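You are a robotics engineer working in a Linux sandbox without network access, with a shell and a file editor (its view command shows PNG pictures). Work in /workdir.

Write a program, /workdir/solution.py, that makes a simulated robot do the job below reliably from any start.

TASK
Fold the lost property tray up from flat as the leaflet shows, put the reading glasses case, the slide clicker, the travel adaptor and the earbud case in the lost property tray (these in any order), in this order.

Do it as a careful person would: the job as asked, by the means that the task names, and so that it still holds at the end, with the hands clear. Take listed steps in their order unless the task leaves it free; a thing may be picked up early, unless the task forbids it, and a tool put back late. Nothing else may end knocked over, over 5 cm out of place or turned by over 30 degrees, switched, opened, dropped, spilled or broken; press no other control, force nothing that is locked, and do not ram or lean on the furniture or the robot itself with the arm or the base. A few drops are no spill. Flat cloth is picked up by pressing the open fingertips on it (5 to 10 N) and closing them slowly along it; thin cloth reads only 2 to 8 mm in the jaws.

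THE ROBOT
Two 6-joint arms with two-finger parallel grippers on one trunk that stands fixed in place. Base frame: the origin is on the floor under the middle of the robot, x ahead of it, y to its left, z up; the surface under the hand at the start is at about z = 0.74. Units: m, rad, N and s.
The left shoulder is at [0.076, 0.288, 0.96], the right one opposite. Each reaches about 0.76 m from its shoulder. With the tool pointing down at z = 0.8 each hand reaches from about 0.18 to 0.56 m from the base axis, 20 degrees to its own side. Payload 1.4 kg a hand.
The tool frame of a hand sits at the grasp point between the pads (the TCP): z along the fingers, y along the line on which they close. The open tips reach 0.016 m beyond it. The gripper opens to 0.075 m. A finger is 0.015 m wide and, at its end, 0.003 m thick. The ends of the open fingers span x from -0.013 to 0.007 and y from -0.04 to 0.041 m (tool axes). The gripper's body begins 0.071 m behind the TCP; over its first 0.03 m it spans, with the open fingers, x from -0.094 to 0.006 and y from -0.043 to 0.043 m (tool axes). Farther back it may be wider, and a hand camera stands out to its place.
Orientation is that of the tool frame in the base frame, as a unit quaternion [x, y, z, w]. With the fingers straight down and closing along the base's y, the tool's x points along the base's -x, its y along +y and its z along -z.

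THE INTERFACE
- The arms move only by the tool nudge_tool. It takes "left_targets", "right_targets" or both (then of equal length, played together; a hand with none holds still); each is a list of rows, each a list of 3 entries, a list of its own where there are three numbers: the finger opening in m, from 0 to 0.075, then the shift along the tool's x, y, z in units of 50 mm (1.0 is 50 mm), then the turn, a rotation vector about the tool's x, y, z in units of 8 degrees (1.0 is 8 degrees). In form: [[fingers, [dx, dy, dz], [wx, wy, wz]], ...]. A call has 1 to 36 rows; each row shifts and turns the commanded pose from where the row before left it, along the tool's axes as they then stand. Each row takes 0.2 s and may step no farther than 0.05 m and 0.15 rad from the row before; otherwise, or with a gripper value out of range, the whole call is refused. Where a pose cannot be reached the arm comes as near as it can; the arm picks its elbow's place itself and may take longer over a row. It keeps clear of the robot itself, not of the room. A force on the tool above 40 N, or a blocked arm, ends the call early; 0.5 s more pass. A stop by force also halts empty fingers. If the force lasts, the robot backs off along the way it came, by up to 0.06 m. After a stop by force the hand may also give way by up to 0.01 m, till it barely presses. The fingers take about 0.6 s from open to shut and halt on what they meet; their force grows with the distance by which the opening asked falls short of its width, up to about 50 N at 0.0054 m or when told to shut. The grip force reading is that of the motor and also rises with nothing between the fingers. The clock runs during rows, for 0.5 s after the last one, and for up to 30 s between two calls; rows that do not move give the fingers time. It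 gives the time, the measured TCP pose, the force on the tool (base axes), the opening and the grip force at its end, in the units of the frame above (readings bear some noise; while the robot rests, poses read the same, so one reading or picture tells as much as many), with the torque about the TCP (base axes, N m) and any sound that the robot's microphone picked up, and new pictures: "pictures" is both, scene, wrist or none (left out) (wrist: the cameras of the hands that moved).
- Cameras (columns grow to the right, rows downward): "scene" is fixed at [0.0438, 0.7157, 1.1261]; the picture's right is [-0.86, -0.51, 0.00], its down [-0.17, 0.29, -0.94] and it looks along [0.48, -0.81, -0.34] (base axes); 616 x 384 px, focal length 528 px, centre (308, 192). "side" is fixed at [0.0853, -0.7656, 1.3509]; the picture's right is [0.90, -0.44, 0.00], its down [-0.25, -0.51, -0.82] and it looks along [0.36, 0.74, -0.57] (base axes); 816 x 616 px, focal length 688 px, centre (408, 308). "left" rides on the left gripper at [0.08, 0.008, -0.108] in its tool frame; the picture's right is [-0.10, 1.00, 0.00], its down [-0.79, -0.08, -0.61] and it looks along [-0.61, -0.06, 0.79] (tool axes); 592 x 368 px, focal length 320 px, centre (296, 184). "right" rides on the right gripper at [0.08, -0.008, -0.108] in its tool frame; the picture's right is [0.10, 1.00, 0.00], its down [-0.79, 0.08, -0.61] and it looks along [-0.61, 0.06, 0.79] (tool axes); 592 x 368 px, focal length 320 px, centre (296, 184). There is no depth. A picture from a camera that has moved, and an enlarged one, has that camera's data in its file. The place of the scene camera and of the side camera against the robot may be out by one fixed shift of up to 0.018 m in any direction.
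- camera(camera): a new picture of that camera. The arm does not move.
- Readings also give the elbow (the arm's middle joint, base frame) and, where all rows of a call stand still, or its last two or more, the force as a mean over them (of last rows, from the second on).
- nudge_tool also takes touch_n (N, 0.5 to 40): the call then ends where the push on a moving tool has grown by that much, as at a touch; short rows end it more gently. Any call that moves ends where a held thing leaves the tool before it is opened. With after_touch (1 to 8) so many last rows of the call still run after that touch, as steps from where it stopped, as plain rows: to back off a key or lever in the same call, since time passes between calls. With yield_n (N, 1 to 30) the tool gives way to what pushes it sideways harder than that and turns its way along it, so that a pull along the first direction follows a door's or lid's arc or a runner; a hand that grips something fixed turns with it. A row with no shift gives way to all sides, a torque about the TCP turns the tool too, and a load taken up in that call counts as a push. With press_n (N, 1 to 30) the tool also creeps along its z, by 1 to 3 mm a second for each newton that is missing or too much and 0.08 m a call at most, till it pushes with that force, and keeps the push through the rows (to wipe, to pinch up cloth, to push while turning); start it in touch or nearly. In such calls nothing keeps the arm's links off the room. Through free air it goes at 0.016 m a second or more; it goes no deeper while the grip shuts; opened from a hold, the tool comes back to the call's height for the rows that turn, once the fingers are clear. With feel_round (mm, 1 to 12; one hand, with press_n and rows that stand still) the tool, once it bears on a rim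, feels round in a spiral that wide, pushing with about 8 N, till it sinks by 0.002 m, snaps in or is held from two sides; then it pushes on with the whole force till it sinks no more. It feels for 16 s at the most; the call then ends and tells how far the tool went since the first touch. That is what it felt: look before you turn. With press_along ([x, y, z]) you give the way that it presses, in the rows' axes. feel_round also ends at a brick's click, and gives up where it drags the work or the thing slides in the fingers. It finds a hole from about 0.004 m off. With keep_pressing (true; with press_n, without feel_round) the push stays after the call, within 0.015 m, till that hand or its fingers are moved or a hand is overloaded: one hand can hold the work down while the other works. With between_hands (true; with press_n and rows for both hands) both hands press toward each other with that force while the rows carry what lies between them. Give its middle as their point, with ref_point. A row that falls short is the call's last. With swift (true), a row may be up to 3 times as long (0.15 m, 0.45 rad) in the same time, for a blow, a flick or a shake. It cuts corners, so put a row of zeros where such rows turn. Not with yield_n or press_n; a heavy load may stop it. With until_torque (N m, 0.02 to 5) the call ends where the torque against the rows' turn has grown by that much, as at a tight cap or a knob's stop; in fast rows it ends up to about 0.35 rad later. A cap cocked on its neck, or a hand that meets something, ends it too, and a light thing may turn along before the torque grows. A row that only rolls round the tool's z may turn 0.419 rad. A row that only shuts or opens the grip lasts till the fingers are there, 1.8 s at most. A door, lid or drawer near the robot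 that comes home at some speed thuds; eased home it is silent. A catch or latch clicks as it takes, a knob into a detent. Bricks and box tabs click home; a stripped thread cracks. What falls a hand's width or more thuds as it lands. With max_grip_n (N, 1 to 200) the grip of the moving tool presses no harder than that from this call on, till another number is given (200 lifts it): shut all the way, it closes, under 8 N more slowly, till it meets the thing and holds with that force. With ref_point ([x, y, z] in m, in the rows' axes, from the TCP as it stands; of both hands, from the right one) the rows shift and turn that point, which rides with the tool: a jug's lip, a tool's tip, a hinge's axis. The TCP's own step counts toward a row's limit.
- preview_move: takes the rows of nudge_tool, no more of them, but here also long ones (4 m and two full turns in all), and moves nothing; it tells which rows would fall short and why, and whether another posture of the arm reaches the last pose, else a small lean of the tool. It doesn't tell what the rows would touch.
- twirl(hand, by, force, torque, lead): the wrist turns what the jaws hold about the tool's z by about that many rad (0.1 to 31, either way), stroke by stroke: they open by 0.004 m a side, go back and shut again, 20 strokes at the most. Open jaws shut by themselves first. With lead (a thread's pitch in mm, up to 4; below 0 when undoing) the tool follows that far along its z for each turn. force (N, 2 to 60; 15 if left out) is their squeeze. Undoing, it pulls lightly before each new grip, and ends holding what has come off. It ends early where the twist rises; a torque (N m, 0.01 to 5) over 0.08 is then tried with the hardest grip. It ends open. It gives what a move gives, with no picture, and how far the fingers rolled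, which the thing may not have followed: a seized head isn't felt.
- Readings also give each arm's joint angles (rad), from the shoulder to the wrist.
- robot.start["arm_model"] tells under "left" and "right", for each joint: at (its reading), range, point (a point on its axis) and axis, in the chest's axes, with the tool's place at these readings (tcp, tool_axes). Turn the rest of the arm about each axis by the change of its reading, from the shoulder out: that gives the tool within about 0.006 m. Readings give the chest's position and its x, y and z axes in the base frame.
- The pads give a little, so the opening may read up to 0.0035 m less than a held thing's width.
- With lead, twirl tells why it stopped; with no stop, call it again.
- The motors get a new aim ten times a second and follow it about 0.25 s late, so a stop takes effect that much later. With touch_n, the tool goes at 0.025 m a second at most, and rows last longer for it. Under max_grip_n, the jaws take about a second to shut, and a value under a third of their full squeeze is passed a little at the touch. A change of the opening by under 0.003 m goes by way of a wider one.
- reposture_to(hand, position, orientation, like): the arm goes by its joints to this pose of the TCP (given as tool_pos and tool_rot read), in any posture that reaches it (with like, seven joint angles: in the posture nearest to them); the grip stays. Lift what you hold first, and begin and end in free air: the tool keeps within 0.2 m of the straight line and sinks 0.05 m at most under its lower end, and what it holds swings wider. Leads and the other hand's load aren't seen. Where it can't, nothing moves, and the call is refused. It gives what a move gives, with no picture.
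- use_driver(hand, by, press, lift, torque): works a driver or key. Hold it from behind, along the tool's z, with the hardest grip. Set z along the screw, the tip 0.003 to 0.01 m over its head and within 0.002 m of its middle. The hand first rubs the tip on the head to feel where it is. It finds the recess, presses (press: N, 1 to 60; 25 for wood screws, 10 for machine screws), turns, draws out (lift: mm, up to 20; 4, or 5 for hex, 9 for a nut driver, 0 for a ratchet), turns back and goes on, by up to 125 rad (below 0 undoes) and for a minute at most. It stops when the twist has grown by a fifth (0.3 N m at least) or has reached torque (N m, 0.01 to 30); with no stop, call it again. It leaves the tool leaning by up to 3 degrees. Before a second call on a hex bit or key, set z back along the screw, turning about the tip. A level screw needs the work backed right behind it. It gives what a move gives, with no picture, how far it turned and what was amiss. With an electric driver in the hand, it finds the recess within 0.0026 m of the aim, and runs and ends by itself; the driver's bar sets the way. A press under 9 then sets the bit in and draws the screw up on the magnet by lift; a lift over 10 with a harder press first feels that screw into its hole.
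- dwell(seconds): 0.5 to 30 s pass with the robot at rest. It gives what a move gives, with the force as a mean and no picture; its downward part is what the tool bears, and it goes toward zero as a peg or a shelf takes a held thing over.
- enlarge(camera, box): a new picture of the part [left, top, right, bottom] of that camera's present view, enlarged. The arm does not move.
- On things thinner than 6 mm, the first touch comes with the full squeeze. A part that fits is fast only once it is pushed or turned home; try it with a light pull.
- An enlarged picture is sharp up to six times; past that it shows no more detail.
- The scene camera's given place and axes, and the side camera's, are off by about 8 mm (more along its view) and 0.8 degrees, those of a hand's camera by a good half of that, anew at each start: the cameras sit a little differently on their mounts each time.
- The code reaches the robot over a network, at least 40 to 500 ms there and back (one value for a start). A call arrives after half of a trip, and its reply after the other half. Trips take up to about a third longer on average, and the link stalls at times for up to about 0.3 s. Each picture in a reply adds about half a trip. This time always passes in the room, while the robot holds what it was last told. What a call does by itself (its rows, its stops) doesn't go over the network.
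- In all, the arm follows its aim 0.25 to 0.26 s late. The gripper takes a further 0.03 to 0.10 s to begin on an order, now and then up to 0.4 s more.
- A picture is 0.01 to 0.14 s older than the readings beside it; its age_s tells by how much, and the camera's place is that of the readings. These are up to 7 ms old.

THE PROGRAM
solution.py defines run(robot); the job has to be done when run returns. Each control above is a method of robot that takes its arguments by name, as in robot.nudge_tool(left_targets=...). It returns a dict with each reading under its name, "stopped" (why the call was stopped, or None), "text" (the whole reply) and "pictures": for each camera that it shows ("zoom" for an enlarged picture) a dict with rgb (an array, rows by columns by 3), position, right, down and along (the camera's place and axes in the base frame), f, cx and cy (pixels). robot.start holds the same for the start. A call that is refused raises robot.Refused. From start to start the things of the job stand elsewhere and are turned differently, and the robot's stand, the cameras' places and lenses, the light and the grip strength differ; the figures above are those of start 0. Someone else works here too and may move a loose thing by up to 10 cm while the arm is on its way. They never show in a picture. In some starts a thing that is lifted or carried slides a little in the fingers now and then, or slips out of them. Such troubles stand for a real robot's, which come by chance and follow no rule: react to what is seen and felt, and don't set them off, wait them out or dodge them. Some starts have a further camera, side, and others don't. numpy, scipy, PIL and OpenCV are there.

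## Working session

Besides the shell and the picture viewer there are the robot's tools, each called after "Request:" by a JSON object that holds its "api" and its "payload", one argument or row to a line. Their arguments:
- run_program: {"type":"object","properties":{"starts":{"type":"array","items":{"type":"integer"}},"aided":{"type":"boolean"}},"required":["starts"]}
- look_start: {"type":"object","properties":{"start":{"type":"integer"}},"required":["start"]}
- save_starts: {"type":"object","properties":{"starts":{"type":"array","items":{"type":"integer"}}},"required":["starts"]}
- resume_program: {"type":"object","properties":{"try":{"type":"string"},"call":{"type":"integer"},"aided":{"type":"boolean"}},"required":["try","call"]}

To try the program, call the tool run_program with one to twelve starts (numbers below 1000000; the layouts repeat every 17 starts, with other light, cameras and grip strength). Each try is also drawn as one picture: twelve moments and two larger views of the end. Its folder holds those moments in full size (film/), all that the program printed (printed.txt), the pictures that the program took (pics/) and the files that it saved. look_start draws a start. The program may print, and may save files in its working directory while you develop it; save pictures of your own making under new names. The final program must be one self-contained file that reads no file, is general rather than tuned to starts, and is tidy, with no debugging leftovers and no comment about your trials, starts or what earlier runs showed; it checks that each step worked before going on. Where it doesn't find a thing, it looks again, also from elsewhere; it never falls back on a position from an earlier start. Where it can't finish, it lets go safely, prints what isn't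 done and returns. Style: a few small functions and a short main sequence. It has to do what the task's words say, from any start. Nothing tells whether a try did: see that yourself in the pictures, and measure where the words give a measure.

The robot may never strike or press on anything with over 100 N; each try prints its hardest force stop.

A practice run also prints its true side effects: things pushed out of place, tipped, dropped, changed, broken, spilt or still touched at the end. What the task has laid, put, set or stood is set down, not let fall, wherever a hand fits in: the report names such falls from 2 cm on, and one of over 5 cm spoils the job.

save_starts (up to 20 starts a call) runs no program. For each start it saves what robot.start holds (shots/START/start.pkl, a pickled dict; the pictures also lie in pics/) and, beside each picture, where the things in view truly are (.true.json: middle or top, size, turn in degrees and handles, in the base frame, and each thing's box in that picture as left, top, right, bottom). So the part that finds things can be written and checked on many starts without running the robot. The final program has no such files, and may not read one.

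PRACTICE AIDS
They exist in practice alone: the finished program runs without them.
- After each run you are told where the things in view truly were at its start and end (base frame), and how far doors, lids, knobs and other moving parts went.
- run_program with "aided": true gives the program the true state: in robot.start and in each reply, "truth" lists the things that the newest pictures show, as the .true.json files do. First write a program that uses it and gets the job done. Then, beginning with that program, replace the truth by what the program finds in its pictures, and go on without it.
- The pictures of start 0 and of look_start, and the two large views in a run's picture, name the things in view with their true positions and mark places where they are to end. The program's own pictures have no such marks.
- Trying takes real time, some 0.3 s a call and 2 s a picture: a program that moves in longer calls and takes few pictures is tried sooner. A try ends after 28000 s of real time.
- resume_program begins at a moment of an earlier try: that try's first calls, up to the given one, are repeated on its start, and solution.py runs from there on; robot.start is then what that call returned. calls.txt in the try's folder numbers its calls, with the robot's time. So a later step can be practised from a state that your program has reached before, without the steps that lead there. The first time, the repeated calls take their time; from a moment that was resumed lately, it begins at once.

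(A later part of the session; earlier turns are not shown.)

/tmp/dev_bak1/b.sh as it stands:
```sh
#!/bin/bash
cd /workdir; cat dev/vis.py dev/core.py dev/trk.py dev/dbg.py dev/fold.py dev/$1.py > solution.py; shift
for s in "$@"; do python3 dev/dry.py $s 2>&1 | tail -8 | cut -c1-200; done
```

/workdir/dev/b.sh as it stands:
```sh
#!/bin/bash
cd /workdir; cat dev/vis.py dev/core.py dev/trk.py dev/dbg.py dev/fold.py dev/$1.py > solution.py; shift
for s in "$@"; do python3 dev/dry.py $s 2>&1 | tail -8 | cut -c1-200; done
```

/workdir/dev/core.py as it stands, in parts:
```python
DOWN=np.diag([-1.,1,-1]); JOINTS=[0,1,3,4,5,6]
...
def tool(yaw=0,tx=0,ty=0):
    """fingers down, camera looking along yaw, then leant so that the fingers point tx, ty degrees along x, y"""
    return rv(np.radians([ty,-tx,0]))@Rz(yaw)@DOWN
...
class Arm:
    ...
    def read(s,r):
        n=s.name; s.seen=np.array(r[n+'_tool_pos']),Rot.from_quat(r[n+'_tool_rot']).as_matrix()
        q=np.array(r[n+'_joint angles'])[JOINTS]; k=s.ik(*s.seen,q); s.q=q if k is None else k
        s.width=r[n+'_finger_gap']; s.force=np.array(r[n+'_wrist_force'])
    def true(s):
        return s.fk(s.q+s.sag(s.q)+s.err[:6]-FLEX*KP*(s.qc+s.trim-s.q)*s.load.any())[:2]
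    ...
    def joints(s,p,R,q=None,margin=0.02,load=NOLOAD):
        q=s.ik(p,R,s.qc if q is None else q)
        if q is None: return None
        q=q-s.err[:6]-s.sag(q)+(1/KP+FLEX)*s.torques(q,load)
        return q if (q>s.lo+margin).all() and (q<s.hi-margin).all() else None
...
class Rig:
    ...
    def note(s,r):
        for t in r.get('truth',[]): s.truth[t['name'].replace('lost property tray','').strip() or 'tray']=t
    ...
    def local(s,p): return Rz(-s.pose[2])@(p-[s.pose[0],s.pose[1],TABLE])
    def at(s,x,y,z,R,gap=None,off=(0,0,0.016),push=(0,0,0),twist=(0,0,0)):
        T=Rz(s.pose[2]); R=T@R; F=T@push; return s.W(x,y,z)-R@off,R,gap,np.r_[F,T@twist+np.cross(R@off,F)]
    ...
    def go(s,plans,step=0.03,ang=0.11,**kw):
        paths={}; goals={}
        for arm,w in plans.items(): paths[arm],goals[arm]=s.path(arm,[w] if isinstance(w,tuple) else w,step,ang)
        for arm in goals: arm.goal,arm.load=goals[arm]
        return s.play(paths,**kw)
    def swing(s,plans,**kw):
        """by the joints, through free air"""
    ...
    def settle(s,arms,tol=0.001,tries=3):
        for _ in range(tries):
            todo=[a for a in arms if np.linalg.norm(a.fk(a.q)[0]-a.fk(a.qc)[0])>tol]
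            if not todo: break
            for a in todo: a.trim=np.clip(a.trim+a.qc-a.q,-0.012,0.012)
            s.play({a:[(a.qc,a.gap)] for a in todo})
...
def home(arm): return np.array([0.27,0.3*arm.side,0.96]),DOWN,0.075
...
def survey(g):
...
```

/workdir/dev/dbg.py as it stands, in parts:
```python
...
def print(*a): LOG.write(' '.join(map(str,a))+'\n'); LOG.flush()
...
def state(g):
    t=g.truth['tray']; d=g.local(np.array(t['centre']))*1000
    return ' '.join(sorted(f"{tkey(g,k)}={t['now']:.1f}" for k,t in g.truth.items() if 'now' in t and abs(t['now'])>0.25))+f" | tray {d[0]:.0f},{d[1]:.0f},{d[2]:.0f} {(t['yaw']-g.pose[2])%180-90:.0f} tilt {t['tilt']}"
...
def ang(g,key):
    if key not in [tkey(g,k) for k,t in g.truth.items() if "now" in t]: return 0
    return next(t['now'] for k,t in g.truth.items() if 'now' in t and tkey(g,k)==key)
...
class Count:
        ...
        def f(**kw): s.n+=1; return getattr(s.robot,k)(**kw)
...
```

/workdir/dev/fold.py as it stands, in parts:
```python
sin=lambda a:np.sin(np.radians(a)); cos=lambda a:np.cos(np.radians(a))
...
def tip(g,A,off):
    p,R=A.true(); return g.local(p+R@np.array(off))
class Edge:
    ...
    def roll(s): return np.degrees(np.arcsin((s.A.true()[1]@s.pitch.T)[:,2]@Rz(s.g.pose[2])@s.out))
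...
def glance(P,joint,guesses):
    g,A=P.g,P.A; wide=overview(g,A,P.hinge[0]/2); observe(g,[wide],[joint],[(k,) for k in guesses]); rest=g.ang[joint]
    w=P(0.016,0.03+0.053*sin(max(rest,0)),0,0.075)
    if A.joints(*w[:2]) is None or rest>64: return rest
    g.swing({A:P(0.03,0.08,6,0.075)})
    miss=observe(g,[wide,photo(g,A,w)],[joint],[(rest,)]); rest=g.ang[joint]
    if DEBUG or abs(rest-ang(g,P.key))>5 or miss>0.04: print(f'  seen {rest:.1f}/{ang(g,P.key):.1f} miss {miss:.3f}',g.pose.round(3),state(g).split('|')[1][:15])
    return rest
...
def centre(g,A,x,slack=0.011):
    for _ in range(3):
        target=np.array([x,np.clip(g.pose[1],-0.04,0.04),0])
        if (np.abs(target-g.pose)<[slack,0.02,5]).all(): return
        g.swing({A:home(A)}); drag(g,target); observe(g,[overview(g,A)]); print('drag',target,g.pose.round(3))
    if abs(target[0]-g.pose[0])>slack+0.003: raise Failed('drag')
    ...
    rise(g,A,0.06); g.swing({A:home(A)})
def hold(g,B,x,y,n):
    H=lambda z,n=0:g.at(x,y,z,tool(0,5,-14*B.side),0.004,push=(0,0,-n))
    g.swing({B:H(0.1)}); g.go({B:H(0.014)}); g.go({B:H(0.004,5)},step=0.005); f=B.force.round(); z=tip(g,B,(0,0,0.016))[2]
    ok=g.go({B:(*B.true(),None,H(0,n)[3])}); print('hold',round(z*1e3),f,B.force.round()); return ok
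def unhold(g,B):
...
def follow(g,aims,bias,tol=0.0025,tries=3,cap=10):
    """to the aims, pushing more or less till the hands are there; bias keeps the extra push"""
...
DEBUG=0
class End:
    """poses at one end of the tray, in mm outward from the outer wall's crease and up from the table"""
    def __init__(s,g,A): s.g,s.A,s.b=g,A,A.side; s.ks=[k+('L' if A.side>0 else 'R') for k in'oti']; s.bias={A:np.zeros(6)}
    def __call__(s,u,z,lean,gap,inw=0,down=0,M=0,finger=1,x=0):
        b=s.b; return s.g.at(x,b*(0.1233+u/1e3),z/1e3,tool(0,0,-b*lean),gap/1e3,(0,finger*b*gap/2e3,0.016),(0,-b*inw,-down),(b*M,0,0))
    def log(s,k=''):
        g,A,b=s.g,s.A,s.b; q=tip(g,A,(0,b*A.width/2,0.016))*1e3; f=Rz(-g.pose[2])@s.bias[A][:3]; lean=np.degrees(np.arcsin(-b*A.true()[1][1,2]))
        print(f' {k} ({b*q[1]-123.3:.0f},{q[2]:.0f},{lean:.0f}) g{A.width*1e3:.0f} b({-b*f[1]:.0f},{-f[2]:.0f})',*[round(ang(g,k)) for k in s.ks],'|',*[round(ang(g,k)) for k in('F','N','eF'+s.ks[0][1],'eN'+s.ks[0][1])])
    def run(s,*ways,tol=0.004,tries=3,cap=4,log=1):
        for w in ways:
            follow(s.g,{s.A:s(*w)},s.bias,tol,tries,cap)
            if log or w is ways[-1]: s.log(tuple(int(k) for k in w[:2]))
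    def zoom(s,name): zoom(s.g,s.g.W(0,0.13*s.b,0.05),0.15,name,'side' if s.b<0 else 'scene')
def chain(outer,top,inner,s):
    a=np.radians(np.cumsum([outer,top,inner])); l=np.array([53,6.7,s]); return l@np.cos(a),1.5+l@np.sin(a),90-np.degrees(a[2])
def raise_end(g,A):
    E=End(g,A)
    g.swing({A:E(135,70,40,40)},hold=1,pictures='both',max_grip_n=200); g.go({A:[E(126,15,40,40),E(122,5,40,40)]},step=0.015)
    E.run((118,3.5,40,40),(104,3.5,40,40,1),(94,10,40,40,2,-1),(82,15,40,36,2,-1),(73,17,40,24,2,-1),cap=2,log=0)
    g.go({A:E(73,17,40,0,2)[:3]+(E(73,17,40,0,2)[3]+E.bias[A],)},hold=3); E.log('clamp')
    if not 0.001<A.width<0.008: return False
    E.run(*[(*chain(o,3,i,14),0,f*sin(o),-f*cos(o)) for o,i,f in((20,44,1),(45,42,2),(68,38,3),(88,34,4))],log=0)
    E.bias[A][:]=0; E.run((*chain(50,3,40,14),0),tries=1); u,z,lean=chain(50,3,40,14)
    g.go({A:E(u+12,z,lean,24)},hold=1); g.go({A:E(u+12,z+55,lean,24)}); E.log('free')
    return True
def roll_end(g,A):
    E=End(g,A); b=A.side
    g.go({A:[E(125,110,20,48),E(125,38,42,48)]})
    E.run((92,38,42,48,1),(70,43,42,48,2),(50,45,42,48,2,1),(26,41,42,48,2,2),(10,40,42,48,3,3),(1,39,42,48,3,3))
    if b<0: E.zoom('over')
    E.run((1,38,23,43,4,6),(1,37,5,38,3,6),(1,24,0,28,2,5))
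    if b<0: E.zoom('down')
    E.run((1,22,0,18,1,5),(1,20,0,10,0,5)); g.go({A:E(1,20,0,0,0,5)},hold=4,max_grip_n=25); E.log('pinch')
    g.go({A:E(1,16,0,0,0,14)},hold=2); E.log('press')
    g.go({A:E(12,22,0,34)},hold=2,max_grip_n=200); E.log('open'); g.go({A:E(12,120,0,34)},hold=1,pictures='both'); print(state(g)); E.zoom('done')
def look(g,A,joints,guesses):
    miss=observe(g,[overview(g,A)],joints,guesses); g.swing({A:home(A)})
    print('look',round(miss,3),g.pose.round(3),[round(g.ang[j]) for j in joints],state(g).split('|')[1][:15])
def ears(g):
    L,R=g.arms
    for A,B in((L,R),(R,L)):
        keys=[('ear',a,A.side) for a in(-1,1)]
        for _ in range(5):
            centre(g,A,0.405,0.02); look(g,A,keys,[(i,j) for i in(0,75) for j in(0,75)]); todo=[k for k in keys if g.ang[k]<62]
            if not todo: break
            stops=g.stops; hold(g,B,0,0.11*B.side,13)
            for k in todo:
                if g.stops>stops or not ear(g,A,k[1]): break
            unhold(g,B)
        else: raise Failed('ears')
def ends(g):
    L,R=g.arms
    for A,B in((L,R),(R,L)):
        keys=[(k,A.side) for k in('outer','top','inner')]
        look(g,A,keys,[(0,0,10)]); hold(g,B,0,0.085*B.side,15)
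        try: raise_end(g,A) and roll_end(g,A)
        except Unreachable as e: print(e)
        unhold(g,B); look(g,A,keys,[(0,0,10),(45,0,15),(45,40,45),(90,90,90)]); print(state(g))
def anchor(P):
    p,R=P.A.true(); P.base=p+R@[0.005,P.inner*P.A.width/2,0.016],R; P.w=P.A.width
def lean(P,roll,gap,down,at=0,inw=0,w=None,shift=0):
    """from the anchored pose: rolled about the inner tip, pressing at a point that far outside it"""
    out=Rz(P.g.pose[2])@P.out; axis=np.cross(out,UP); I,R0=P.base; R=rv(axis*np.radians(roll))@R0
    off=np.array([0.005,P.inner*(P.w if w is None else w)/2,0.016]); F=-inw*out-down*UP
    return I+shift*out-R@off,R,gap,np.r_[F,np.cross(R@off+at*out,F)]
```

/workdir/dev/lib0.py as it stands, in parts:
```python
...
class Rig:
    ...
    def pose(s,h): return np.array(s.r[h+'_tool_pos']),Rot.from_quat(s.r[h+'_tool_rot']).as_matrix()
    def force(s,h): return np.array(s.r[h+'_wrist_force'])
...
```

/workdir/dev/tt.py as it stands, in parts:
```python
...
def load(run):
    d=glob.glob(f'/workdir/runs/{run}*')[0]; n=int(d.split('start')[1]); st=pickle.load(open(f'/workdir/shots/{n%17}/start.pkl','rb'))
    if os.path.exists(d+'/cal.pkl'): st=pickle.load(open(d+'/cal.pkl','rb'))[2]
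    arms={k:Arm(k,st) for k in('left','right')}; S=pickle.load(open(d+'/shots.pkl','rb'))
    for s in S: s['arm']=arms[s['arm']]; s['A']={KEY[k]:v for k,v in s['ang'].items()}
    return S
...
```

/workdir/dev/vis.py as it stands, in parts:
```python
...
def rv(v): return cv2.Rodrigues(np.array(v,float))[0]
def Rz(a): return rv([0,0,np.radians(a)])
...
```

```bash
cd /workdir; cat runs/051_start4/log.txt | cut -c1-200; ls runs/051_start4 runs/051_start4/film; cat runs/051_start4/printed.txt | tail -20 | cut -c1-300
```

```text
CAL [ 0.3922 -0.0026  7.0861] 1450 1625 0.2 [2, 2]
CKPT cal 13
drag [ 0.395  -0.0026  0.    ] [ 0.396 -0.004  0.964]
iL -0/62/14 -0/61/13 6/61/11 11/59/8 0/39/0
iL 0/61/9 0/61/8 6/60/16 12/59/11 -1/46/0 -1/17/0
iL -1/61/10 -1/61/10 5/60/8 11/59/10 -1/39/0
iL -1/62/9 -1/62/9 5/61/16 11/60/9 18/51/10 31/47/16 33/47/16
iR -0/61/8 -0/61/8 6/60/15 11/59/8 20/52/12 10/0/12
drag [0.387  0.0131 0.    ] [0.389 0.014 0.577]
F 62 0/55/0 0/50/11 9/50/10 0/30/0
F 62 0/54/0 0/53/12 10/52/11 20/52/11 5/35/0
F 62 5/55/0 4/49/10 10/49/10 19/49/9 29/49/10 39/49/9 49/49/10 59/49/9 61/49/9
F 62 27/50/3 25/47/10 30/47/10 40/47/9 50/47/10 60/46/11 71/45/10 81/45/9 84/45/9
drag [0.387  0.0121 0.    ] [0.392 0.016 0.119]
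F 62 42/43/5 52/29/3 90/2/60 c90/3/26 104/2/60/10,6 116/2/59/8,9 128/3/60/6,12 139/6/59/6,11 81/2/60/14,9
F done 74.60251361303976
N 54 1/55/2 1/55/12 10/54/10 22/54/9 9/44/0 9/16/0
N 54 8/55/3 9/54/10 18/53/9 30/53/9 39/49/10 48/49/10 58/48/8 62/48/9
drag [0.408 0.011 0.   ] [0.41  0.014 0.043]
STOP the force on the tool  crease:459<pinch:448<wall:513 [[-2, 1, 10], [1, 0, 1]] row 2 (left 
N 54 28/50/2 28/48/9 38/47/11 50/44/12 60/43/11 70/43/10 81/41/11 85/41/9 c97/27/11 c131/8/2 c137/2/24 138/2/60/-7,8 82/2/60/2,15
N done 75.67952840330575
CKPT walls 357
look 0.028 [ 0.404  0.007 -0.544] [-1, -1]  tray 7,-1,1 -0
hold 6 [-2. -2.  6.] [-1. -1. 14.]
eNL 15°/2mm/60N/(-1,-1,0) 151°/2mm/60N/(-1,-3,-2) -> 76.9
eFL 8°/2mm/60N/(3,0,1) 150°/2mm/60N/(-6,1,-1) -> 76.3
look 0.031 [ 0.404  0.01  -1.762] [74, 74]  tray 8,1,1 -0 
look 0.018 [ 0.402  0.009 -1.577] [0, 0]  tray 10,2,1 -0
hold 5 [-2. -0.  9.] [-5. -0. 17.]
eNR 10°/2mm/60N/(-1,-2,2) 149°/2mm/60N/(2,4,2) -> 76.0
eFR 10°/2mm/60N/(4,2,0) 152°/2mm/60N/(-3,1,0) -> 77.3
look 0.026 [ 0.403  0.011 -0.609] [0, 74]  tray 11,-0,1 -
hold 5 [-3.  0.  9.] [-2. -1. 15.]
eNR 76°/0mm/45N/(-1,-0,1) -> 75.9
look 0.019 [ 0.403  0.01  -0.63 ] [75, 74]  tray 11,-0,1 -
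F=73.4 N=75.3 eFL=58.8 eFR=77.3 eNL=74.3 eNR=75.9 iL=10.8 iR=8.7 oL=0.9 oR=0.3 tL=1.5 tR=-0.8 | tray 11,-0,1 -0 tilt 0
CKPT ears 421
look 0.023 [ 0.405  0.008 -0.899] [2, 0, 10]  tray 9,2,1 -0 
hold 5 [-0. -0.  7.] [-2.  0. 15.]
 (73, 17) (85,14,40) g24 b(2,2) 0 10 28 | 73 75 59 74
 clamp (76,21,40) g2 b(2,2) 0 14 35 | 73 75 59 74
 (-6, 72) (-9,84,-34) g2 b(0,4) 75 12 37 | 73 75 84 84
 (37, 61) (45,60,-4) g2 b(1,-1) 29 14 51 | 73 75 76 77
 free (56,107,-4) g24 b(1,-1) 38 5 26 | 73 75 76 77
 (92, 38) (92,35,43) g48 b(-1,-2) 41 5 26 | 73 72 76 77
 (70, 43) (66,45,44) g48 b(-1,-2) 57 6 27 | 73 72 76 77
 (50, 45) (47,46,44) g48 b(-1,-2) 66 9 34 | 73 72 80 81
 (26, 41) (23,43,45) g48 b(-1,-2) 81 12 40 | 73 72 86 86
 (10, 40) (8,42,45) g48 b(-1,-2) 93 10 36 | 73 72 98 99
 (1, 39) (2,40,44) g48 b(-1,-2) 96 13 38 | 73 72 108 110
 (1, 38) (-2,46,27) g43 b(3,4) 99 21 48 | 73 72 117 119
 (1, 37) (-4,60,9) g37 b(4,4) 99 27 46 | 73 72 120 122
 (1, 24) (-13,62,7) g28 b(4,4) 99 30 45 | 73 72 122 124
 (1, 22) (-29,59,8) g17 b(-2,4) 107 36 30 | 73 72 146 147
 (1, 20) (-32,59,8) g9 b(-4,4) 109 39 28 | 73 72 147 147
 pinch (-34,58,8) g0 b(-4,4) 110 42 26 | 73 72 149 150
 press (-38,54,10) g0 b(-4,4) 114 63 11 | 73 72 160 160
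 open (-29,47,10) g33 b(-4,4) 108 96 18 | 73 72 170 170
F=73.1 N=71.9 eFL=96.3 eFR=73.5 eNL=96.3 eNR=75.7 iL=25.6 iR=8.8 oL=65.2 tL=51.1 tR=-0.8 | tray 10,-2,1 -2 tilt 0
look 0.043 [ 0.405 -0.001 -3.233] [47, -7, 9]  tray 10,8,1 0 
F=73.1 N=59.1 eFL=96.2 eFR=73.5 eNL=96.3 eNR=75.7 iL=25.6 iR=8.8 oL=65.2 tL=51.1 tR=-0.8 | tray 10,8,1 0 tilt 0
SEARCH 0.103 0.135
look 0.103 [ 0.402  0.001 -1.087] [-6, 2, 11]  tray 13,5,1 -2
hold 5 [-3.  0.  8.] [-4.  1. 18.]
 (73, 17) (74,19,41) g24 b(0,1) 8 6 18 | 58 59 74 75
 clamp (65,27,43) g2 b(0,1) 6 11 30 | 58 59 74 75
right hand cannot reach [ 0.4   -0.106  0.826]
SEARCH 0.127 0.278
look 0.127 [ 0.387  0.022 -6.186] [45, 0, 15]  tray 23,68,1 4
F=57.7 N=59.3 eFL=92.6 eFR=73.5 eNL=95.7 eNR=75.0 iL=25.5 iR=26.9 oL=52.3 oR=18.1 tL=50.8 tR=0.9 | tray 23,68,1 4 tilt 0
runs/051_start4:
cal.pkl
calls.txt
ears.pkl
film
film.png
log.txt
pics
printed.txt
shots.pkl
solution.py
walls.pkl
z00_ears.png
z01_done.png

runs/051_start4/film:
00_0s.png
01_38s.png
02_72s.png
03_95s.png
04_139s.png
05_196s.png
06_272s.png
07_378s.png
08_522s.png
09_611s.png
10_712s.png
11_791s.png
```

View /workdir/dev/m1.png

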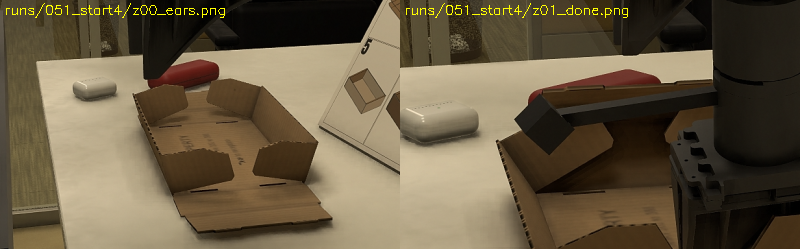

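View /workdir/start0/pics/000_side.png

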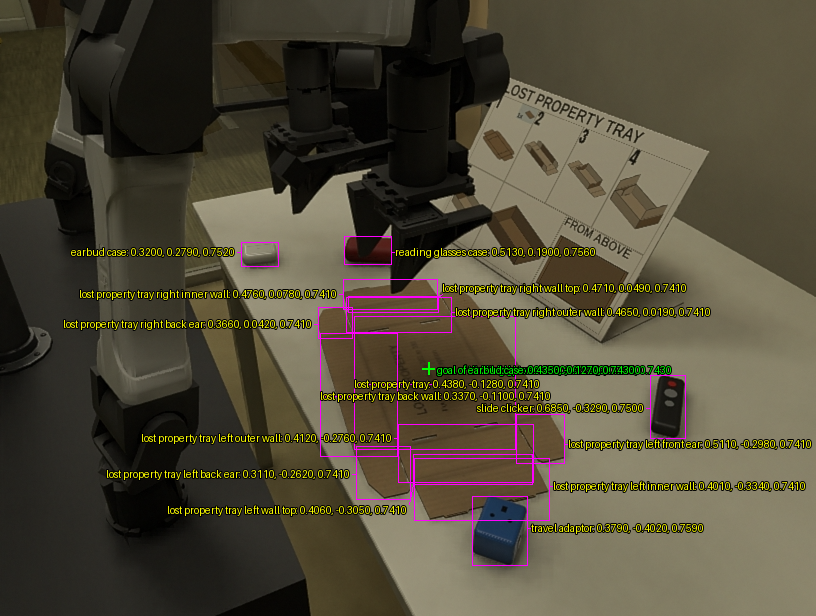

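```bash
cd /workdir; cat dev/dry.py | head -40; cat > dev/t10.py <<'E'
import pickle,sys
exec(open('dev/vis.py').read()); exec(open('dev/core.py').read())
st=pickle.load(open('shots/4/start.pkl','rb'))
class R: start=st
g=Rig(R)
print(np.degrees(g.left.lo).round(),np.degrees(g.left.hi).round()); print(np.degrees(g.right.lo).round(),np.degrees(g.right.hi).round())
for A in g.arms:
  b=A.side
  for ty in(-0.04,0,0.04):
    g.pose=np.array([0.405,ty*b,0])
    for u,z in((48,19),(8,68),(2,40),(120,4)):
      out=[]
      for pitch in(-25,-12,0,12,25):
        ok=[l for l in range(-70,80,2) if A.joints(*g.at(0,b*(0.1233+u/1e3),z/1e3,tool(0,0,-b*l)@rv([0,np.radians(-pitch),0]))[:2],A.at,0.04) is not None]
        out.append((min(ok),max(ok)) if ok else None)
      if b>0 or ty==0: print(A.name,ty,u,z,out)
print((DOWN@rv([0,np.radians(-20),0]))[:,2])
E
python3 dev/t10.py
```

```text
"""kinematic dry run of solution.py: python3 dev/dry.py START"""
import sys,json,glob,pickle,os; sys.path.insert(0,'/workdir/dev')
from kin import *
class Fake:
    class Refused(Exception): pass
    def __init__(s,n):
        s.start=pickle.load(open(f'/workdir/shots/{n}/start.pkl','rb')); T={}
        for f in glob.glob(f'/workdir/shots/{n}/pics/*.true.json'):
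            for t in json.load(open(f))['things']: T[t['name']]=t
        s.start['truth']=list(T.values()); s.r=dict(s.start); s.n=0
        s.P={h:(np.array(s.r[h+'_tool_pos']),Rot.from_quat(s.r[h+'_tool_rot']).as_matrix()) for h in('left','right')}
        s.q={h:np.array(s.r[h+'_joint angles'])[J] for h in s.P}
    def nudge_tool(s,**kw):
        s.n+=1; bad=[]; n=max(len(kw.get(h+'_targets',[])) for h in s.P); dmin=9
        for i in range(n):
            for h in s.P:
                if h+'_targets' not in kw: continue
                g,d,w=kw[h+'_targets'][i]; p,R=s.P[h]
                p=p+R@np.array(d)*0.05; R=R@rv(np.array(w)*np.radians(8)); s.P[h]=p,R
                if np.any(d) or np.any(w):
                    s.q[h],e,m=ik(h,p,R,s.q[h])
                    if e>1e-3 or m<0.03: bad.append((h,i,round(e,3),round(m,2),s.q[h].round(2).tolist()))
                s.r[h+'_tool_pos']=list(p); s.r[h+'_tool_rot']=list(Rot.from_matrix(R).as_quat()); s.r[h+'_finger_gap']=g
                s.r[h+'_joint angles']=list(np.insert(s.q[h],2,0))
            A=[]
            for h in s.P:
                p,R,P,_=fk(h,s.q[h],True)
                loc=np.array([[0,0,0],[-0.02,0,-0.07],[-0.07,0,-0.07],[-0.044,0,-0.11],[-0.044,0,-0.16],[0.08,0,-0.108]])
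                A.append((np.vstack([p+loc@R.T,P[3],P[4]]),np.array([0.01,0.045,0.045,0.035,0.04,0.02,0.05,0.05])))
            D=np.linalg.norm(A[0][0][:,None]-A[1][0][None],axis=2)-A[0][1][:,None]-A[1][1][None]; dmin=min(dmin,D.min())
        if bad: print('call',s.n,'REACH',bad[0],len(bad))
        if dmin<0.05: print('call',s.n,'CLOSE',round(dmin,3))
        s.r['text']=''; s.r['stopped']=None; return dict(s.r,pictures={k:dict(v) for k,v in s.start['pictures'].items()})
    def __getattr__(s,k):
        def f(**kw):
            s.n+=1; r=dict(s.r); r['pictures']=dict(s.start['pictures'],zoom=s.start['pictures']['scene']); r['text']=''; return r
        return f
src=open('/workdir/solution.py').read(); os.makedirs('/tmp/dry',exist_ok=True); os.chdir('/tmp/dry')
G={}; exec(src,G); G['calibrate']=lambda g,p:None; G['keepshots']=lambda *a:0; G['refine']=lambda pics,pose,ang,joints=(),*a,**k:(0.01,pose,{**ang,**{j:ang.get(j,-6)+(2.5 if ang.get(j,0)<8 else 9) for j in joints}}); G['run'](Fake(int(sys.argv[1]))); print('dry done',open('log.txt').read()[-150:])
[-148.  -88.    2.  -88.    2. -118.] [173. 118. 175.  88. 178. 118.]
[-148.  -88.    2.  -88.    2. -118.] [173. 118. 175.  88. 178. 118.]
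left -0.04 48 19 [(4, 56), (-24, 78), (-38, 78), (-50, 78), (-62, 78)]
left -0.04 8 68 [(22, 58), (-10, 78), (-26, 78), (-40, 78), (-52, 78)]
left -0.04 2 40 [(16, 62), (-12, 78), (-28, 78), (-40, 78), (-52, 76)]
left -0.04 120 4 [(-12, 46), (-38, 68), (-52, 78), (-64, 78), (-70, 78)]
left 0 48 19 [(-2, 50), (-30, 72), (-46, 78), (-58, 78), (-70, 78)]
left 0 8 68 [(18, 48), (-16, 76), (-34, 78), (-46, 78), (-60, 78)]
left 0 2 40 [(10, 54), (-20, 78), (-36, 78), (-48, 78), (-60, 78)]
left 0 120 4 [(-18, 38), (-44, 64), (-60, 76), (-70, 78), (-70, 78)]
left 0.04 48 19 [(-10, 42), (-38, 68), (-52, 78), (-64, 78), (-70, 78)]
left 0.04 8 68 [(14, 38), (-24, 70), (-40, 78), (-54, 78), (-68, 78)]
left 0.04 2 40 [(4, 48), (-26, 72), (-42, 78), (-56, 78), (-68, 78)]
left 0.04 120 4 [(-26, 32), (-52, 58), (-66, 70), (-70, 78), (-70, 78)]
right 0 48 19 [(-2, 50), (-30, 72), (-46, 78), (-58, 78), (-70, 78)]
right 0 8 68 [(18, 48), (-16, 76), (-34, 78), (-46, 78), (-60, 78)]
right 0 2 40 [(10, 54), (-20, 78), (-36, 78), (-48, 78), (-60, 78)]
right 0 120 4 [(-18, 38), (-44, 64), (-60, 76), (-70, 78), (-70, 78)]
[ 0.34202014  0.         -0.93969262]
```

```bash
cd /workdir; python3 - <<'E'
s=open('dev/fold.py').read()
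a=s.index('class End:'); b=s.index('def look(')
new='''class End:
    """poses at one end of the tray, in mm outward from the outer wall's crease and up from the table"""
    def __init__(s,g,A): s.g,s.A,s.b=g,A,A.side; s.ks=[k+('L' if A.side>0 else 'R') for k in'oti']; s.bias={A:np.zeros(6)}; s.pitch=0; s.stops=g.stops
    def __call__(s,u,z,lean,gap,inw=0,down=0,M=0,x=0):
        b=s.b; return s.g.at(x,b*(0.1233+u/1e3),z/1e3,tool(0,0,-b*lean)@rv([0,-np.radians(s.pitch),0]),gap/1e3,(0,b*gap/2e3,0.016),(0,-b*inw,-down),(b*M,0,0))
    def log(s,k=''):
        g,A,b=s.g,s.A,s.b; q=tip(g,A,(0,b*A.width/2,0.016))*1e3; f=Rz(-g.pose[2])@s.bias[A][:3]; lean=np.degrees(np.arcsin(b*A.true()[1][2,1]*-1))
        d=g.local(np.array(g.truth['tray']['centre']))*1e3
        print(f' {k} ({b*q[1]-123.3:.0f},{q[2]:.0f},{lean:.0f}) g{A.width*1e3:.0f} b({-b*f[1]:.0f},{-f[2]:.0f})',*[round(ang(g,k)) for k in s.ks],'|',*[round(ang(g,k)) for k in('F','N','eF'+s.ks[0][1],'eN'+s.ks[0][1])],f'y{b*d[1]:.0f}')
    def run(s,*ways,tol=0.004,tries=3,cap=4,log=1):
        for w in ways:
            follow(s.g,{s.A:s(*w)},s.bias,tol,tries,cap)
            if log or w is ways[-1]: s.g.robot.n+=0; s.g.note(s.g.robot.camera(camera='scene')) if PEEK else 0; s.log(tuple(int(k) for k in w[:2]))
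    def zoom(s,name): zoom(s.g,s.g.W(0,0.13*s.b,0.05),0.15,name,'side' if s.b<0 else 'scene')
PEEK=0
def chain(outer,top,inner,s):
    a=np.radians(np.cumsum([outer,top,inner])); l=np.array([53,6.7,s]); return l@np.cos(a),1.5+l@np.sin(a),90-np.degrees(a[2])
def raise_end(g,A):
    E=End(g,A)
    g.swing({A:E(135,70,40,40)},hold=1,pictures='both',max_grip_n=200); g.go({A:[E(126,15,40,40),E(122,5,40,40)]},step=0.015)
    E.run((118,3.5,40,40),(104,3.5,40,40,1),(94,10,40,40,2,-1),cap=2,log=0); E.pitch=14
    E.run((82,15,40,36,2,-1),(73,17,40,24,2,-1),cap=2,log=0)
    g.go({A:E(73,17,40,0,2)[:3]+(E(73,17,40,0,2)[3]+E.bias[A],)},hold=3); E.log('clamp')
    if not 0.001<A.width<0.008: return False
    E.run(*[(*chain(0,t-8,t+8,16),0,0,7,0.19) for t in(40,55,68)],tol=0.006,cap=2,log=0)
    E.run(*[(*chain(o,t-8,t+8,16),0,f*sin(o)+3*cos(o),3*sin(o)-f*cos(o),M) for o,t,f,M in((20,57,-1.5,0.19),(40,46,1,0.12),(55,38,3,0.04),(70,30,4.6,0))],log=0)
    E.bias[A][:]=0; u,z,lean=chain(34,24,40,16); E.run((u,z,lean,0),tries=1)
    g.go({A:E(u+12,z,lean,24)},hold=1); g.go({A:E(u+12,z+60,lean,24)}); E.log('free')
    return True
def roll_end(g,A):
    E=End(g,A); b=A.side; E.pitch=10
    g.go({A:[E(125,105,25,46),E(120,28,58,46)]})
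    W=lambda u,z,lean,gap,H,V,M:(u,z,lean,gap,H,V,M+(V*u-H*z)/1e3)
    E.run((84,27,58,46),W(47,36,58,46,1.5,1,0.09),W(21,35,58,45,3.5,0.5,0.19),W(12,39,43,44,4.5,1.5,0.27),W(5,38,25,42,5,5,0.33))
    if b<0: E.zoom('over')
    E.run(W(3,31,11,39,4,8,0.35),W(2,20,3,36,3,9,0.35),W(2,13,0,30,2,7,0.35))
    if b<0: E.zoom('down')
    E.run(W(2,12,0,18,2,5,0.35),tries=1); g.go({A:E(*W(2,12,0,0,2,5,0.35))},hold=4,max_grip_n=25); E.log('pinch')
    g.go({A:E(*W(2,10,0,0,2,14,0.35))},hold=2); E.log('press')
    g.go({A:E(12,14,0,34)},hold=2,max_grip_n=200); E.log('open'); g.go({A:E(12,120,0,34)},hold=1,pictures='both'); print(state(g)); E.zoom('done')
'''
s=s[:a]+new+s[b:]
s=s.replace('''def hold(g,B,x,y,n):
    H=lambda z,n=0:g.at(x,y,z,tool(0,5,-14*B.side),0.004,push=(0,0,-n))''','''def hold(g,B,x,y,n,lean=28):
    H=lambda z,n=0:g.at(x,y,z,tool(0,12,-lean*B.side),0.004,push=(0,0,-n))''')
s=s.replace("hold(g,B,0,0.11*B.side,13)","hold(g,B,0,0.07*B.side,13)").replace("hold(g,B,0,0.085*B.side,15)","hold(g,B,0,0.06*B.side,19)")
s=s.replace("; print('hold',round(z*1e3),f,B.force.round())","")
open('dev/fold.py','w').write(s)
E
dev/b.sh e30 4
```

```text
dry done 1 7 t
iR 0/60/0 0/0/0
iR 0/60/0 0/0/0
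  seen 9.0/0.0 miss 0.010 [ 0.395 -0.005  0.   ]  tray 6,4,1 7 t
right hand cannot reach [ 0.419 -0.123  0.438]
```

Request:
{"api": "run_program", "payload": {
  "starts": [4,11],
  "aided": true
}}

```text
start 4: the program ran to its end; ended at 200 s after 130 calls; force stops 0; side effects: none; picture: runs/052_start4/film.png
truly, at the start (base frame, m): lost property tray middle [0.401, -0.001, 0.741], turned 97.0 degrees; reading glasses case middle [0.439, 0.33, 0.756], turned -54.0 degrees; lost property tray inside top [0.397, -0.002, 0.743], turned 97.0 degrees; slide clicker middle [0.426, -0.485, 0.75], turned 120.0 degrees; travel adaptor middle [0.309, -0.352, 0.759], turned -102.0 degrees; earbud case middle [0.292, 0.314, 0.752], turned 23.0 degrees; lost property tray right back ear middle [0.282, 0.14, 0.741], turned to 0.0 degrees (shut 90.0, open 0.0); lost property tray right outer wall middle [0.384, 0.148, 0.741], turned to 0.0 degrees (shut 90.0, open 0.0); lost property tray right wall top middle [0.38, 0.177, 0.741], turned to 0.0 degrees (shut 90.0, open 0.0); lost property tray right inner wall middle [0.377, 0.207, 0.741], turned to 0.0 degrees (shut 90.0, open 0.0); lost property tray back wall middle [0.299, -0.013, 0.741], turned to 0.0 degrees (shut 90.0, open 0.0); lost property tray right front ear middle [0.485, 0.164, 0.741], turned to 0.0 degrees (shut 90.0, open 0.0); lost property tray left back ear middle [0.318, -0.166, 0.741], turned to 0.0 degrees (shut 90.0, open 0.0); lost property tray front wall middle [0.504, 0.011, 0.741], turned to 0.0 degrees (shut 90.0, open 0.0); lost property tray left wall top middle [0.422, -0.18, 0.741], turned to 0.0 degrees (shut 90.0, open 0.0); lost property tray left outer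 wall middle [0.419, -0.15, 0.741], turned to 0.0 degrees (shut 90.0, open 0.0)
truly, at the end (base frame, m): lost property tray middle [0.416, 0.001, 0.742], turned 91.0 degrees; reading glasses case middle [0.439, 0.33, 0.756], turned -54.0 degrees; lost property tray inside top [0.412, 0.001, 0.743], turned 91.0 degrees; slide clicker middle [0.426, -0.485, 0.75], turned 120.0 degrees; travel adaptor middle [0.309, -0.352, 0.759], turned -102.0 degrees; earbud case middle [0.292, 0.314, 0.752], turned 23.0 degrees; lost property tray right front ear middle [0.515, 0.158, 0.742], turned to 0.2 degrees (shut 90.0, open 0.0); lost property tray front wall middle [0.519, 0.003, 0.742], turned to -0.2 degrees (shut 90.0, open 0.0); lost property tray right outer wall middle [0.413, 0.151, 0.742], turned to 0.1 degrees (shut 90.0, open 0.0); lost property tray right wall top middle [0.412, 0.181, 0.742], turned to 3.0 degrees (shut 90.0, open 0.0); lost property tray right inner wall middle [0.412, 0.21, 0.748], turned to 10.0 degrees (shut 90.0, open 0.0); lost property tray right back ear middle [0.311, 0.154, 0.742], turned to 0.1 degrees (shut 90.0, open 0.0); lost property tray back wall middle [0.313, -0.001, 0.742], turned to 0.1 degrees (shut 90.0, open 0.0); lost property tray left front ear middle [0.521, -0.151, 0.742], turned to 0.2 degrees (shut 90.0, open 0.0); lost property tray left back ear middle [0.317, -0.155, 0.742], turned to 0.1 degrees (shut 90.0, open 0.0); lost property tray left outer wall middle [0.419, -0.149, 0.742], turned to 0.3 degrees (shut 90.0, open 0.0)
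truly, parts that move: lost property tray right back ear turns from 90 (shut) to 0 (open) degrees: 0 at the start, 0 to 0.1 on the way, 0.1 at the end; lost property tray right outer wall turns from 90 (shut) to 0 (open) degrees: 0 at the start, -0.2 to 0.5 on the way, 0.1 at the end; lost property tray right wall top turns from 90 (shut) to 0 (open) degrees: 0 at the start, 0 to 15.9 on the way, 3 at the end; lost property tray right inner wall turns from 90 (shut) to 0 (open) degrees: 0 at the start, 0 to 30.8 on the way, 10 at the end; lost property tray back wall turns from 90 (shut) to 0 (open) degrees: 0 at the start, 0 to 0.1 on the way, 0.1 at the end; lost property tray right front ear turns from 90 (shut) to 0 (open) degrees: 0 at the start, 0 to 0.2 on the way, 0.2 at the end; lost property tray left back ear turns from 90 (shut) to 0 (open) degrees: 0 at the start, 0 to 0.1 on the way, 0.1 at the end; lost property tray front wall turns from 90 (shut) to 0 (open) degrees: 0 at the start, -0.2 to 8.9 on the way, -0.2 at the end

start 11: the program ran to its end; ended at 606 s after 372 calls; force stops 1, the hardest at 40 N; side effects: none; picture: runs/052_start11/film.png
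truly, at the start (base frame, m): lost property tray middle [0.368, 0.009, 0.741], turned -74.0 degrees; reading glasses case middle [0.391, 0.394, 0.756], turned -175.0 degrees; lost property tray inside top [0.372, 0.01, 0.743], turned -74.0 degrees; slide clicker middle [0.329, -0.398, 0.75], turned -16.0 degrees; travel adaptor middle [0.238, -0.315, 0.759], turned 21.0 degrees; earbud case middle [0.224, 0.302, 0.752], turned 58.0 degrees; lost property tray right front ear middle [0.314, -0.168, 0.741], turned to 0.0 degrees (shut 90.0, open 0.0); lost property tray front wall middle [0.269, -0.02, 0.741], turned to 0.0 degrees (shut 90.0, open 0.0); lost property tray right outer wall middle [0.411, -0.135, 0.741], turned to 0.0 degrees (shut 90.0, open 0.0); lost property tray left outer wall middle [0.326, 0.153, 0.741], turned to 0.0 degrees (shut 90.0, open 0.0); lost property tray left wall top middle [0.317, 0.182, 0.741], turned to 0.0 degrees (shut 90.0, open 0.0); lost property tray right wall top middle [0.419, -0.163, 0.741], turned to 0.0 degrees (shut 90.0, open 0.0); lost property tray left inner wall middle [0.309, 0.21, 0.741], turned to 0.0 degrees (shut 90.0, open 0.0); lost property tray left front ear middle [0.227, 0.128, 0.741], turned to 0.0 degrees (shut 90.0, open 0.0); lost property tray right inner wall middle [0.427, -0.191, 0.741], turned to 0.0 degrees (shut 90.0, open 0.0); lost property tray left back ear middle [0.422, 0.186, 0.741], turned to 0.0 degrees (shut 90.0, open 0.0)
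truly, at the end (base frame, m): lost property tray middle [0.395, -0.034, 0.741], turned -89.0 degrees; reading glasses case middle [0.391, 0.394, 0.756], turned -175.0 degrees; lost property tray inside top [0.399, -0.034, 0.743], turned -89.0 degrees; slide clicker middle [0.329, -0.398, 0.75], turned -16.0 degrees; travel adaptor middle [0.238, -0.315, 0.759], turned 21.0 degrees; earbud case middle [0.224, 0.302, 0.752], turned 58.0 degrees; lost property tray right back ear middle [0.495, -0.187, 0.754], turned to 0.2 degrees (shut 90.0, open 0.0); lost property tray back wall middle [0.495, -0.033, 0.755], turned to 29.2 degrees (shut 90.0, open 0.0); lost property tray right outer wall middle [0.397, -0.184, 0.742], turned to 0.1 degrees (shut 90.0, open 0.0); lost property tray right wall top middle [0.397, -0.214, 0.742], turned to 3.0 degrees (shut 90.0, open 0.0); lost property tray right inner wall middle [0.397, -0.242, 0.748], turned to 10.7 degrees (shut 90.0, open 0.0); lost property tray right front ear middle [0.295, -0.189, 0.742], turned to 0.1 degrees (shut 90.0, open 0.0); lost property tray front wall middle [0.292, -0.035, 0.742], turned to 0.1 degrees (shut 90.0, open 0.0); lost property tray left back ear middle [0.492, 0.122, 0.754], turned to 0.3 degrees (shut 90.0, open 0.0); lost property tray left inner wall middle [0.393, 0.175, 0.747], turned to 12.2 degrees (shut 90.0, open 0.0); lost property tray left front ear middle [0.292, 0.12, 0.742], turned to 0.1 degrees (shut 90.0, open 0.0)
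truly, parts that move: lost property tray right front ear turns from 90 (shut) to 0 (open) degrees: 0 at the start, 0 to 0.2 on the way, 0.1 at the end; lost property tray front wall turns from 90 (shut) to 0 (open) degrees: 0 at the start, 0 to 0.1 on the way, 0.1 at the end; lost property tray right outer wall turns from 90 (shut) to 0 (open) degrees: 0 at the start, -0.2 to 0.4 on the way, 0.1 at the end; lost property tray left outer wall turns from 90 (shut) to 0 (open) degrees: 0 at the start, -0.2 to 0.4 on the way, 0.1 at the end; lost property tray left wall top turns from 90 (shut) to 0 (open) degrees: 0 at the start, -1.1 to 11.1 on the way, -0.3 at the end; lost property tray right wall top turns from 90 (shut) to 0 (open) degrees: 0 at the start, 0 to 15.9 on the way, 3 at the end; lost property tray left inner wall turns from 90 (shut) to 0 (open) degrees: 0 at the start, -0.1 to 35.5 on the way, 12.2 at the end; lost property tray left front ear turns from 90 (shut) to 0 (open) degrees: 0 at the start, 0 to 0.2 on the way, 0.1 at the end
```

```bash
cd /workdir; for r in runs/052_start4 runs/052_start11; do cut -c1-170 $r/log.txt; echo; done
```

```text
CAL [ 0.3921 -0.0027  7.0213] 1453 1623 0.2 [2, 2]
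CKPT cal 13
drag [ 0.395  -0.0027  0.    ] [ 0.396 -0.003  2.623]
iL 0/61/8 0/61/8 5/59/11 11/58/9 16/53/11 28/52/10 31/52/9
  seen 16.2/10.0 miss 0.024 [0.396 0.002 2.676]  tray 9,0,2 -1 
iR -0/62/11 -0/61/11 6/61/9 11/56/8 24/52/11 35/48/16 37/48/16
F 62 0/54/0 0/48/8 9/47/11 0/31/0
F 62 0/54/0 0/51/8 8/50/12 0/14/0
left hand cannot reach [0.513 0.088 0.761]

CAL [ 0.3706  0.0134 18.0384] 1486 1640 0.21 [2, 2]
CKPT cal 13
drag [0.395  0.0134 0.    ] [0.386 0.012 9.383]
drag [0.395  0.0118 0.    ] [0.396 0.012 3.681]
iL -0/60/4 -0/60/14 5/60/13 11/59/10 25/47/12 33/47/11 36/47/11
iR 0/61/5 0/60/14 5/60/12 11/59/10 -0/9/0
iR -1/60/5 -1/60/15 4/60/12 10/59/9 -1/46/0 -1/0/39
iR -1/61/9 -1/61/8 5/61/14 10/60/10 -1/46/0 -1/10/0
iR -1/61/7 -1/61/15 4/60/13 10/60/10 15/53/10 28/52/10 31/52/9
  seen 16.7/10.7 miss 0.022 [ 0.396 -0.027  4.035]  tray -2,-5,2 -
F 62 -0/55/2 0/53/12 10/52/10 0/29/0
STOP the force on the tool  drag:495<centre:504<wall:509 [[-4, 2, 1], [0, 0, 0]] row 7 (left 
drag [ 0.387  -0.0265  0.    ] [ 0.397 -0.023  1.552]
F 62 0/56/10 0/56/10 10/56/15 0/39/0
F 62 0/55/3 0/53/14 10/53/12 0/29/0
drag [ 0.387  -0.0263  0.    ] [ 0.393 -0.024  0.017]
F 62 -0/55/2 0/54/10 9/54/9 0/32/0
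F 62 0/55/3 0/50/10 9/50/10 0/30/0
drag [ 0.387  -0.0271  0.    ] [ 0.399 -0.026 -0.168]
F 62 -0/55/5 0/55/12 10/55/10 0/38/0
drag [ 0.387  -0.0286  0.    ] [ 0.399 -0.026 -1.304]
F 62 -0/55/0 0/54/8 9/53/14 2/30/0
drag [ 0.387  -0.0278  0.    ] [ 0.393 -0.025  0.655]
F 62 2/55/2 2/52/8 11/51/14 21/51/11 30/50/15 40/50/14 50/49/12 60/50/12 63/49/10
wall
```

```bash
cd /workdir; cat > dev/e31.py <<'E'
def trial(P,grip,seat,N=25,span=0.053,fast=0):
    g,A=P.g,P.A; d=0.011; r0=-4
    def B():
        o=tip(g,A,(0.005,-P.inner*A.width/2,0.016)); th=ang(g,P.key)
        return f"{th:.1f},{P.roll():.1f},{(0.0015+0.0528*sin(th)+0.0015-o[2])*1e3:.1f},{A.width*1e3:.0f},{g.r[A.name+'_grip_force']:.0f}"
    g.go({A:P(d,0.02,r0,0.075)},max_grip_n=200,hold=1); g.settle([A]); g.go({A:P(d,0.009,r0,0.075)})
    g.go({A:P(d,0.004,r0,0.075,down=12,M=-0.35)}); anchor(P); L=[]
    g.go({A:lean(P,0,0.075,20,0.034)}); anchor(P)
    g.go({A:[lean(P,0,w,22,0.026,shift=min((0.075-w)/4,0.005)) for w in np.linspace(0.069,span+0.0018,4)]},hold=1); anchor(P); L.append(B())
    g.go({A:lean(P,0,A.gap,N,seat+0.002)}); anchor(P)
    g.go({A:lean(P,0,0,N,seat)},hold=3,max_grip_n=grip); anchor(P); L.append(B())
    for r in((4,8,12,16) if not fast else (16,)):
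        R=P.base[1]; anchor(P); P.base=P.base[0],R
        g.go({A:lean(P,r,0,N-r/3,-0.005-0.0002*r,1,w=A.width)},ang=0.1,hold=1,max_grip_n=grip+r/100); L.append(B())
        if A.width<0.044: break
    else:
        g.go({A:lean(P,r,0,N-r/3,-0.005-0.0002*r,1,w=A.width)},hold=15); L.append('w'+B())
    anchor(P); g.go({A:lean(P,-r*0.6,0.075,N-10,w=0.07)},ang=0.13,hold=1,max_grip_n=200); anchor(P)
    g.go({A:lean(P,-r*0.4,0.075,4)}); anchor(P); g.go({A:(A.goal[0]+[0,0,0.05],A.goal[1],0.075)})
    print(grip,seat,N,fast,'|',*L)
def run(robot):
    g=Rig(Count(robot)); survey(g); L,R=g.arms; A=L
    centre(g,A,0.385); g.swing({A:home(A)})
    P=Edge(g,A,(0.0765,0.095),(1,0),'F',0)
    for grip,seat,N,fast in((13,0.008,25,0),(13,0.024,25,0),(8,0.008,25,0),(8,0.024,25,0),(20,0.008,28,0),(20,0.024,28,0),(13,0.008,25,1),(13,0.024,25,1),(30,0.024,30,0),(5,0.02,15,0)):
        try:
            centre(g,A,0.385,0.013); glance(P,('wall',1),(0,)); trial(P,grip,seat,N,fast=fast)
        except (Unreachable,Failed) as e: print(e); g.swing({A:home(A)})
E
dev/b.sh e31 4
```

```text
dry done  [0.34  0.152 0.385]
left hand cannot reach [0.335 0.151 0.388]
left hand cannot reach [0.343 0.14  0.388]
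left hand cannot reach [0.393 0.126 0.423]
```

Request:
{"api": "run_program", "payload": {
  "starts": [11],
  "aided": true
}}

```text
start 11: the program ran to its end; ended at 401 s after 255 calls; force stops 1, the hardest at 40 N; side effects: none; picture: runs/053_start11/film.png
truly, at the start (base frame, m): lost property tray middle [0.368, 0.009, 0.741], turned -74.0 degrees; reading glasses case middle [0.391, 0.394, 0.756], turned -175.0 degrees; lost property tray inside top [0.372, 0.01, 0.743], turned -74.0 degrees; slide clicker middle [0.329, -0.398, 0.75], turned -16.0 degrees; travel adaptor middle [0.238, -0.315, 0.759], turned 21.0 degrees; earbud case middle [0.224, 0.302, 0.752], turned 58.0 degrees; lost property tray right front ear middle [0.314, -0.168, 0.741], turned to 0.0 degrees (shut 90.0, open 0.0); lost property tray front wall middle [0.269, -0.02, 0.741], turned to 0.0 degrees (shut 90.0, open 0.0); lost property tray right outer wall middle [0.411, -0.135, 0.741], turned to 0.0 degrees (shut 90.0, open 0.0); lost property tray left outer wall middle [0.326, 0.153, 0.741], turned to 0.0 degrees (shut 90.0, open 0.0); lost property tray left wall top middle [0.317, 0.182, 0.741], turned to 0.0 degrees (shut 90.0, open 0.0); lost property tray right wall top middle [0.419, -0.163, 0.741], turned to 0.0 degrees (shut 90.0, open 0.0); lost property tray left inner wall middle [0.309, 0.21, 0.741], turned to 0.0 degrees (shut 90.0, open 0.0); lost property tray left front ear middle [0.227, 0.128, 0.741], turned to 0.0 degrees (shut 90.0, open 0.0); lost property tray right inner wall middle [0.427, -0.191, 0.741], turned to 0.0 degrees (shut 90.0, open 0.0); lost property tray left back ear middle [0.422, 0.186, 0.741],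 turned to 0.0 degrees (shut 90.0, open 0.0)
truly, at the end (base frame, m): lost property tray middle [0.397, 0.031, 0.741], turned -88.0 degrees; reading glasses case middle [0.391, 0.394, 0.756], turned -175.0 degrees; lost property tray inside top [0.401, 0.031, 0.743], turned -88.0 degrees; slide clicker middle [0.329, -0.398, 0.75], turned -16.0 degrees; travel adaptor middle [0.238, -0.315, 0.759], turned 21.0 degrees; earbud case middle [0.224, 0.302, 0.752], turned 58.0 degrees; lost property tray left back ear middle [0.494, 0.188, 0.743], turned to 1.2 degrees (shut 90.0, open 0.0); lost property tray back wall middle [0.5, 0.034, 0.742], turned to 1.2 degrees (shut 90.0, open 0.0); lost property tray left outer wall middle [0.393, 0.181, 0.742], turned to 0.3 degrees (shut 90.0, open 0.0); card tray leaflet middle [0.67, 0.136, 0.873], turned -80.0 degrees; lost property tray left wall top middle [0.392, 0.211, 0.742], turned to -0.0 degrees (shut 90.0, open 0.0); lost property tray left inner wall middle [0.391, 0.24, 0.742], turned to -0.0 degrees (shut 90.0, open 0.0); lost property tray left front ear middle [0.291, 0.182, 0.742], turned to 0.2 degrees (shut 90.0, open 0.0); lost property tray front wall middle [0.294, 0.028, 0.742], turned to 0.1 degrees (shut 90.0, open 0.0); lost property tray right back ear middle [0.504, -0.12, 0.742], turned to 0.3 degrees (shut 90.0, open 0.0); lost property tray right outer wall middle [0.402, -0.119, 0.742], turned to 0.2 degrees (shut 90.0, open 0.0)
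truly, parts that move: lost property tray right front ear turns from 90 (shut) to 0 (open) degrees: 0 at the start, 0 to 0.2 on the way, 0.2 at the end; lost property tray front wall turns from 90 (shut) to 0 (open) degrees: 0 at the start, 0 to 0.1 on the way, 0.1 at the end; lost property tray right outer wall turns from 90 (shut) to 0 (open) degrees: 0 at the start, 0 to 0.4 on the way, 0.2 at the end; lost property tray left outer wall turns from 90 (shut) to 0 (open) degrees: 0 at the start, 0 to 0.5 on the way, 0.3 at the end; lost property tray left wall top turns from 90 (shut) to 0 (open) degrees: 0 at the start, 0 to 0 on the way, -0 at the end; lost property tray right wall top turns from 90 (shut) to 0 (open) degrees: 0 at the start, 0 to 0 on the way, 0 at the end; lost property tray left inner wall turns from 90 (shut) to 0 (open) degrees: 0 at the start, 0 to 0 on the way, -0 at the end; lost property tray left front ear turns from 90 (shut) to 0 (open) degrees: 0 at the start, 0 to 0.2 on the way, 0.2 at the end
```

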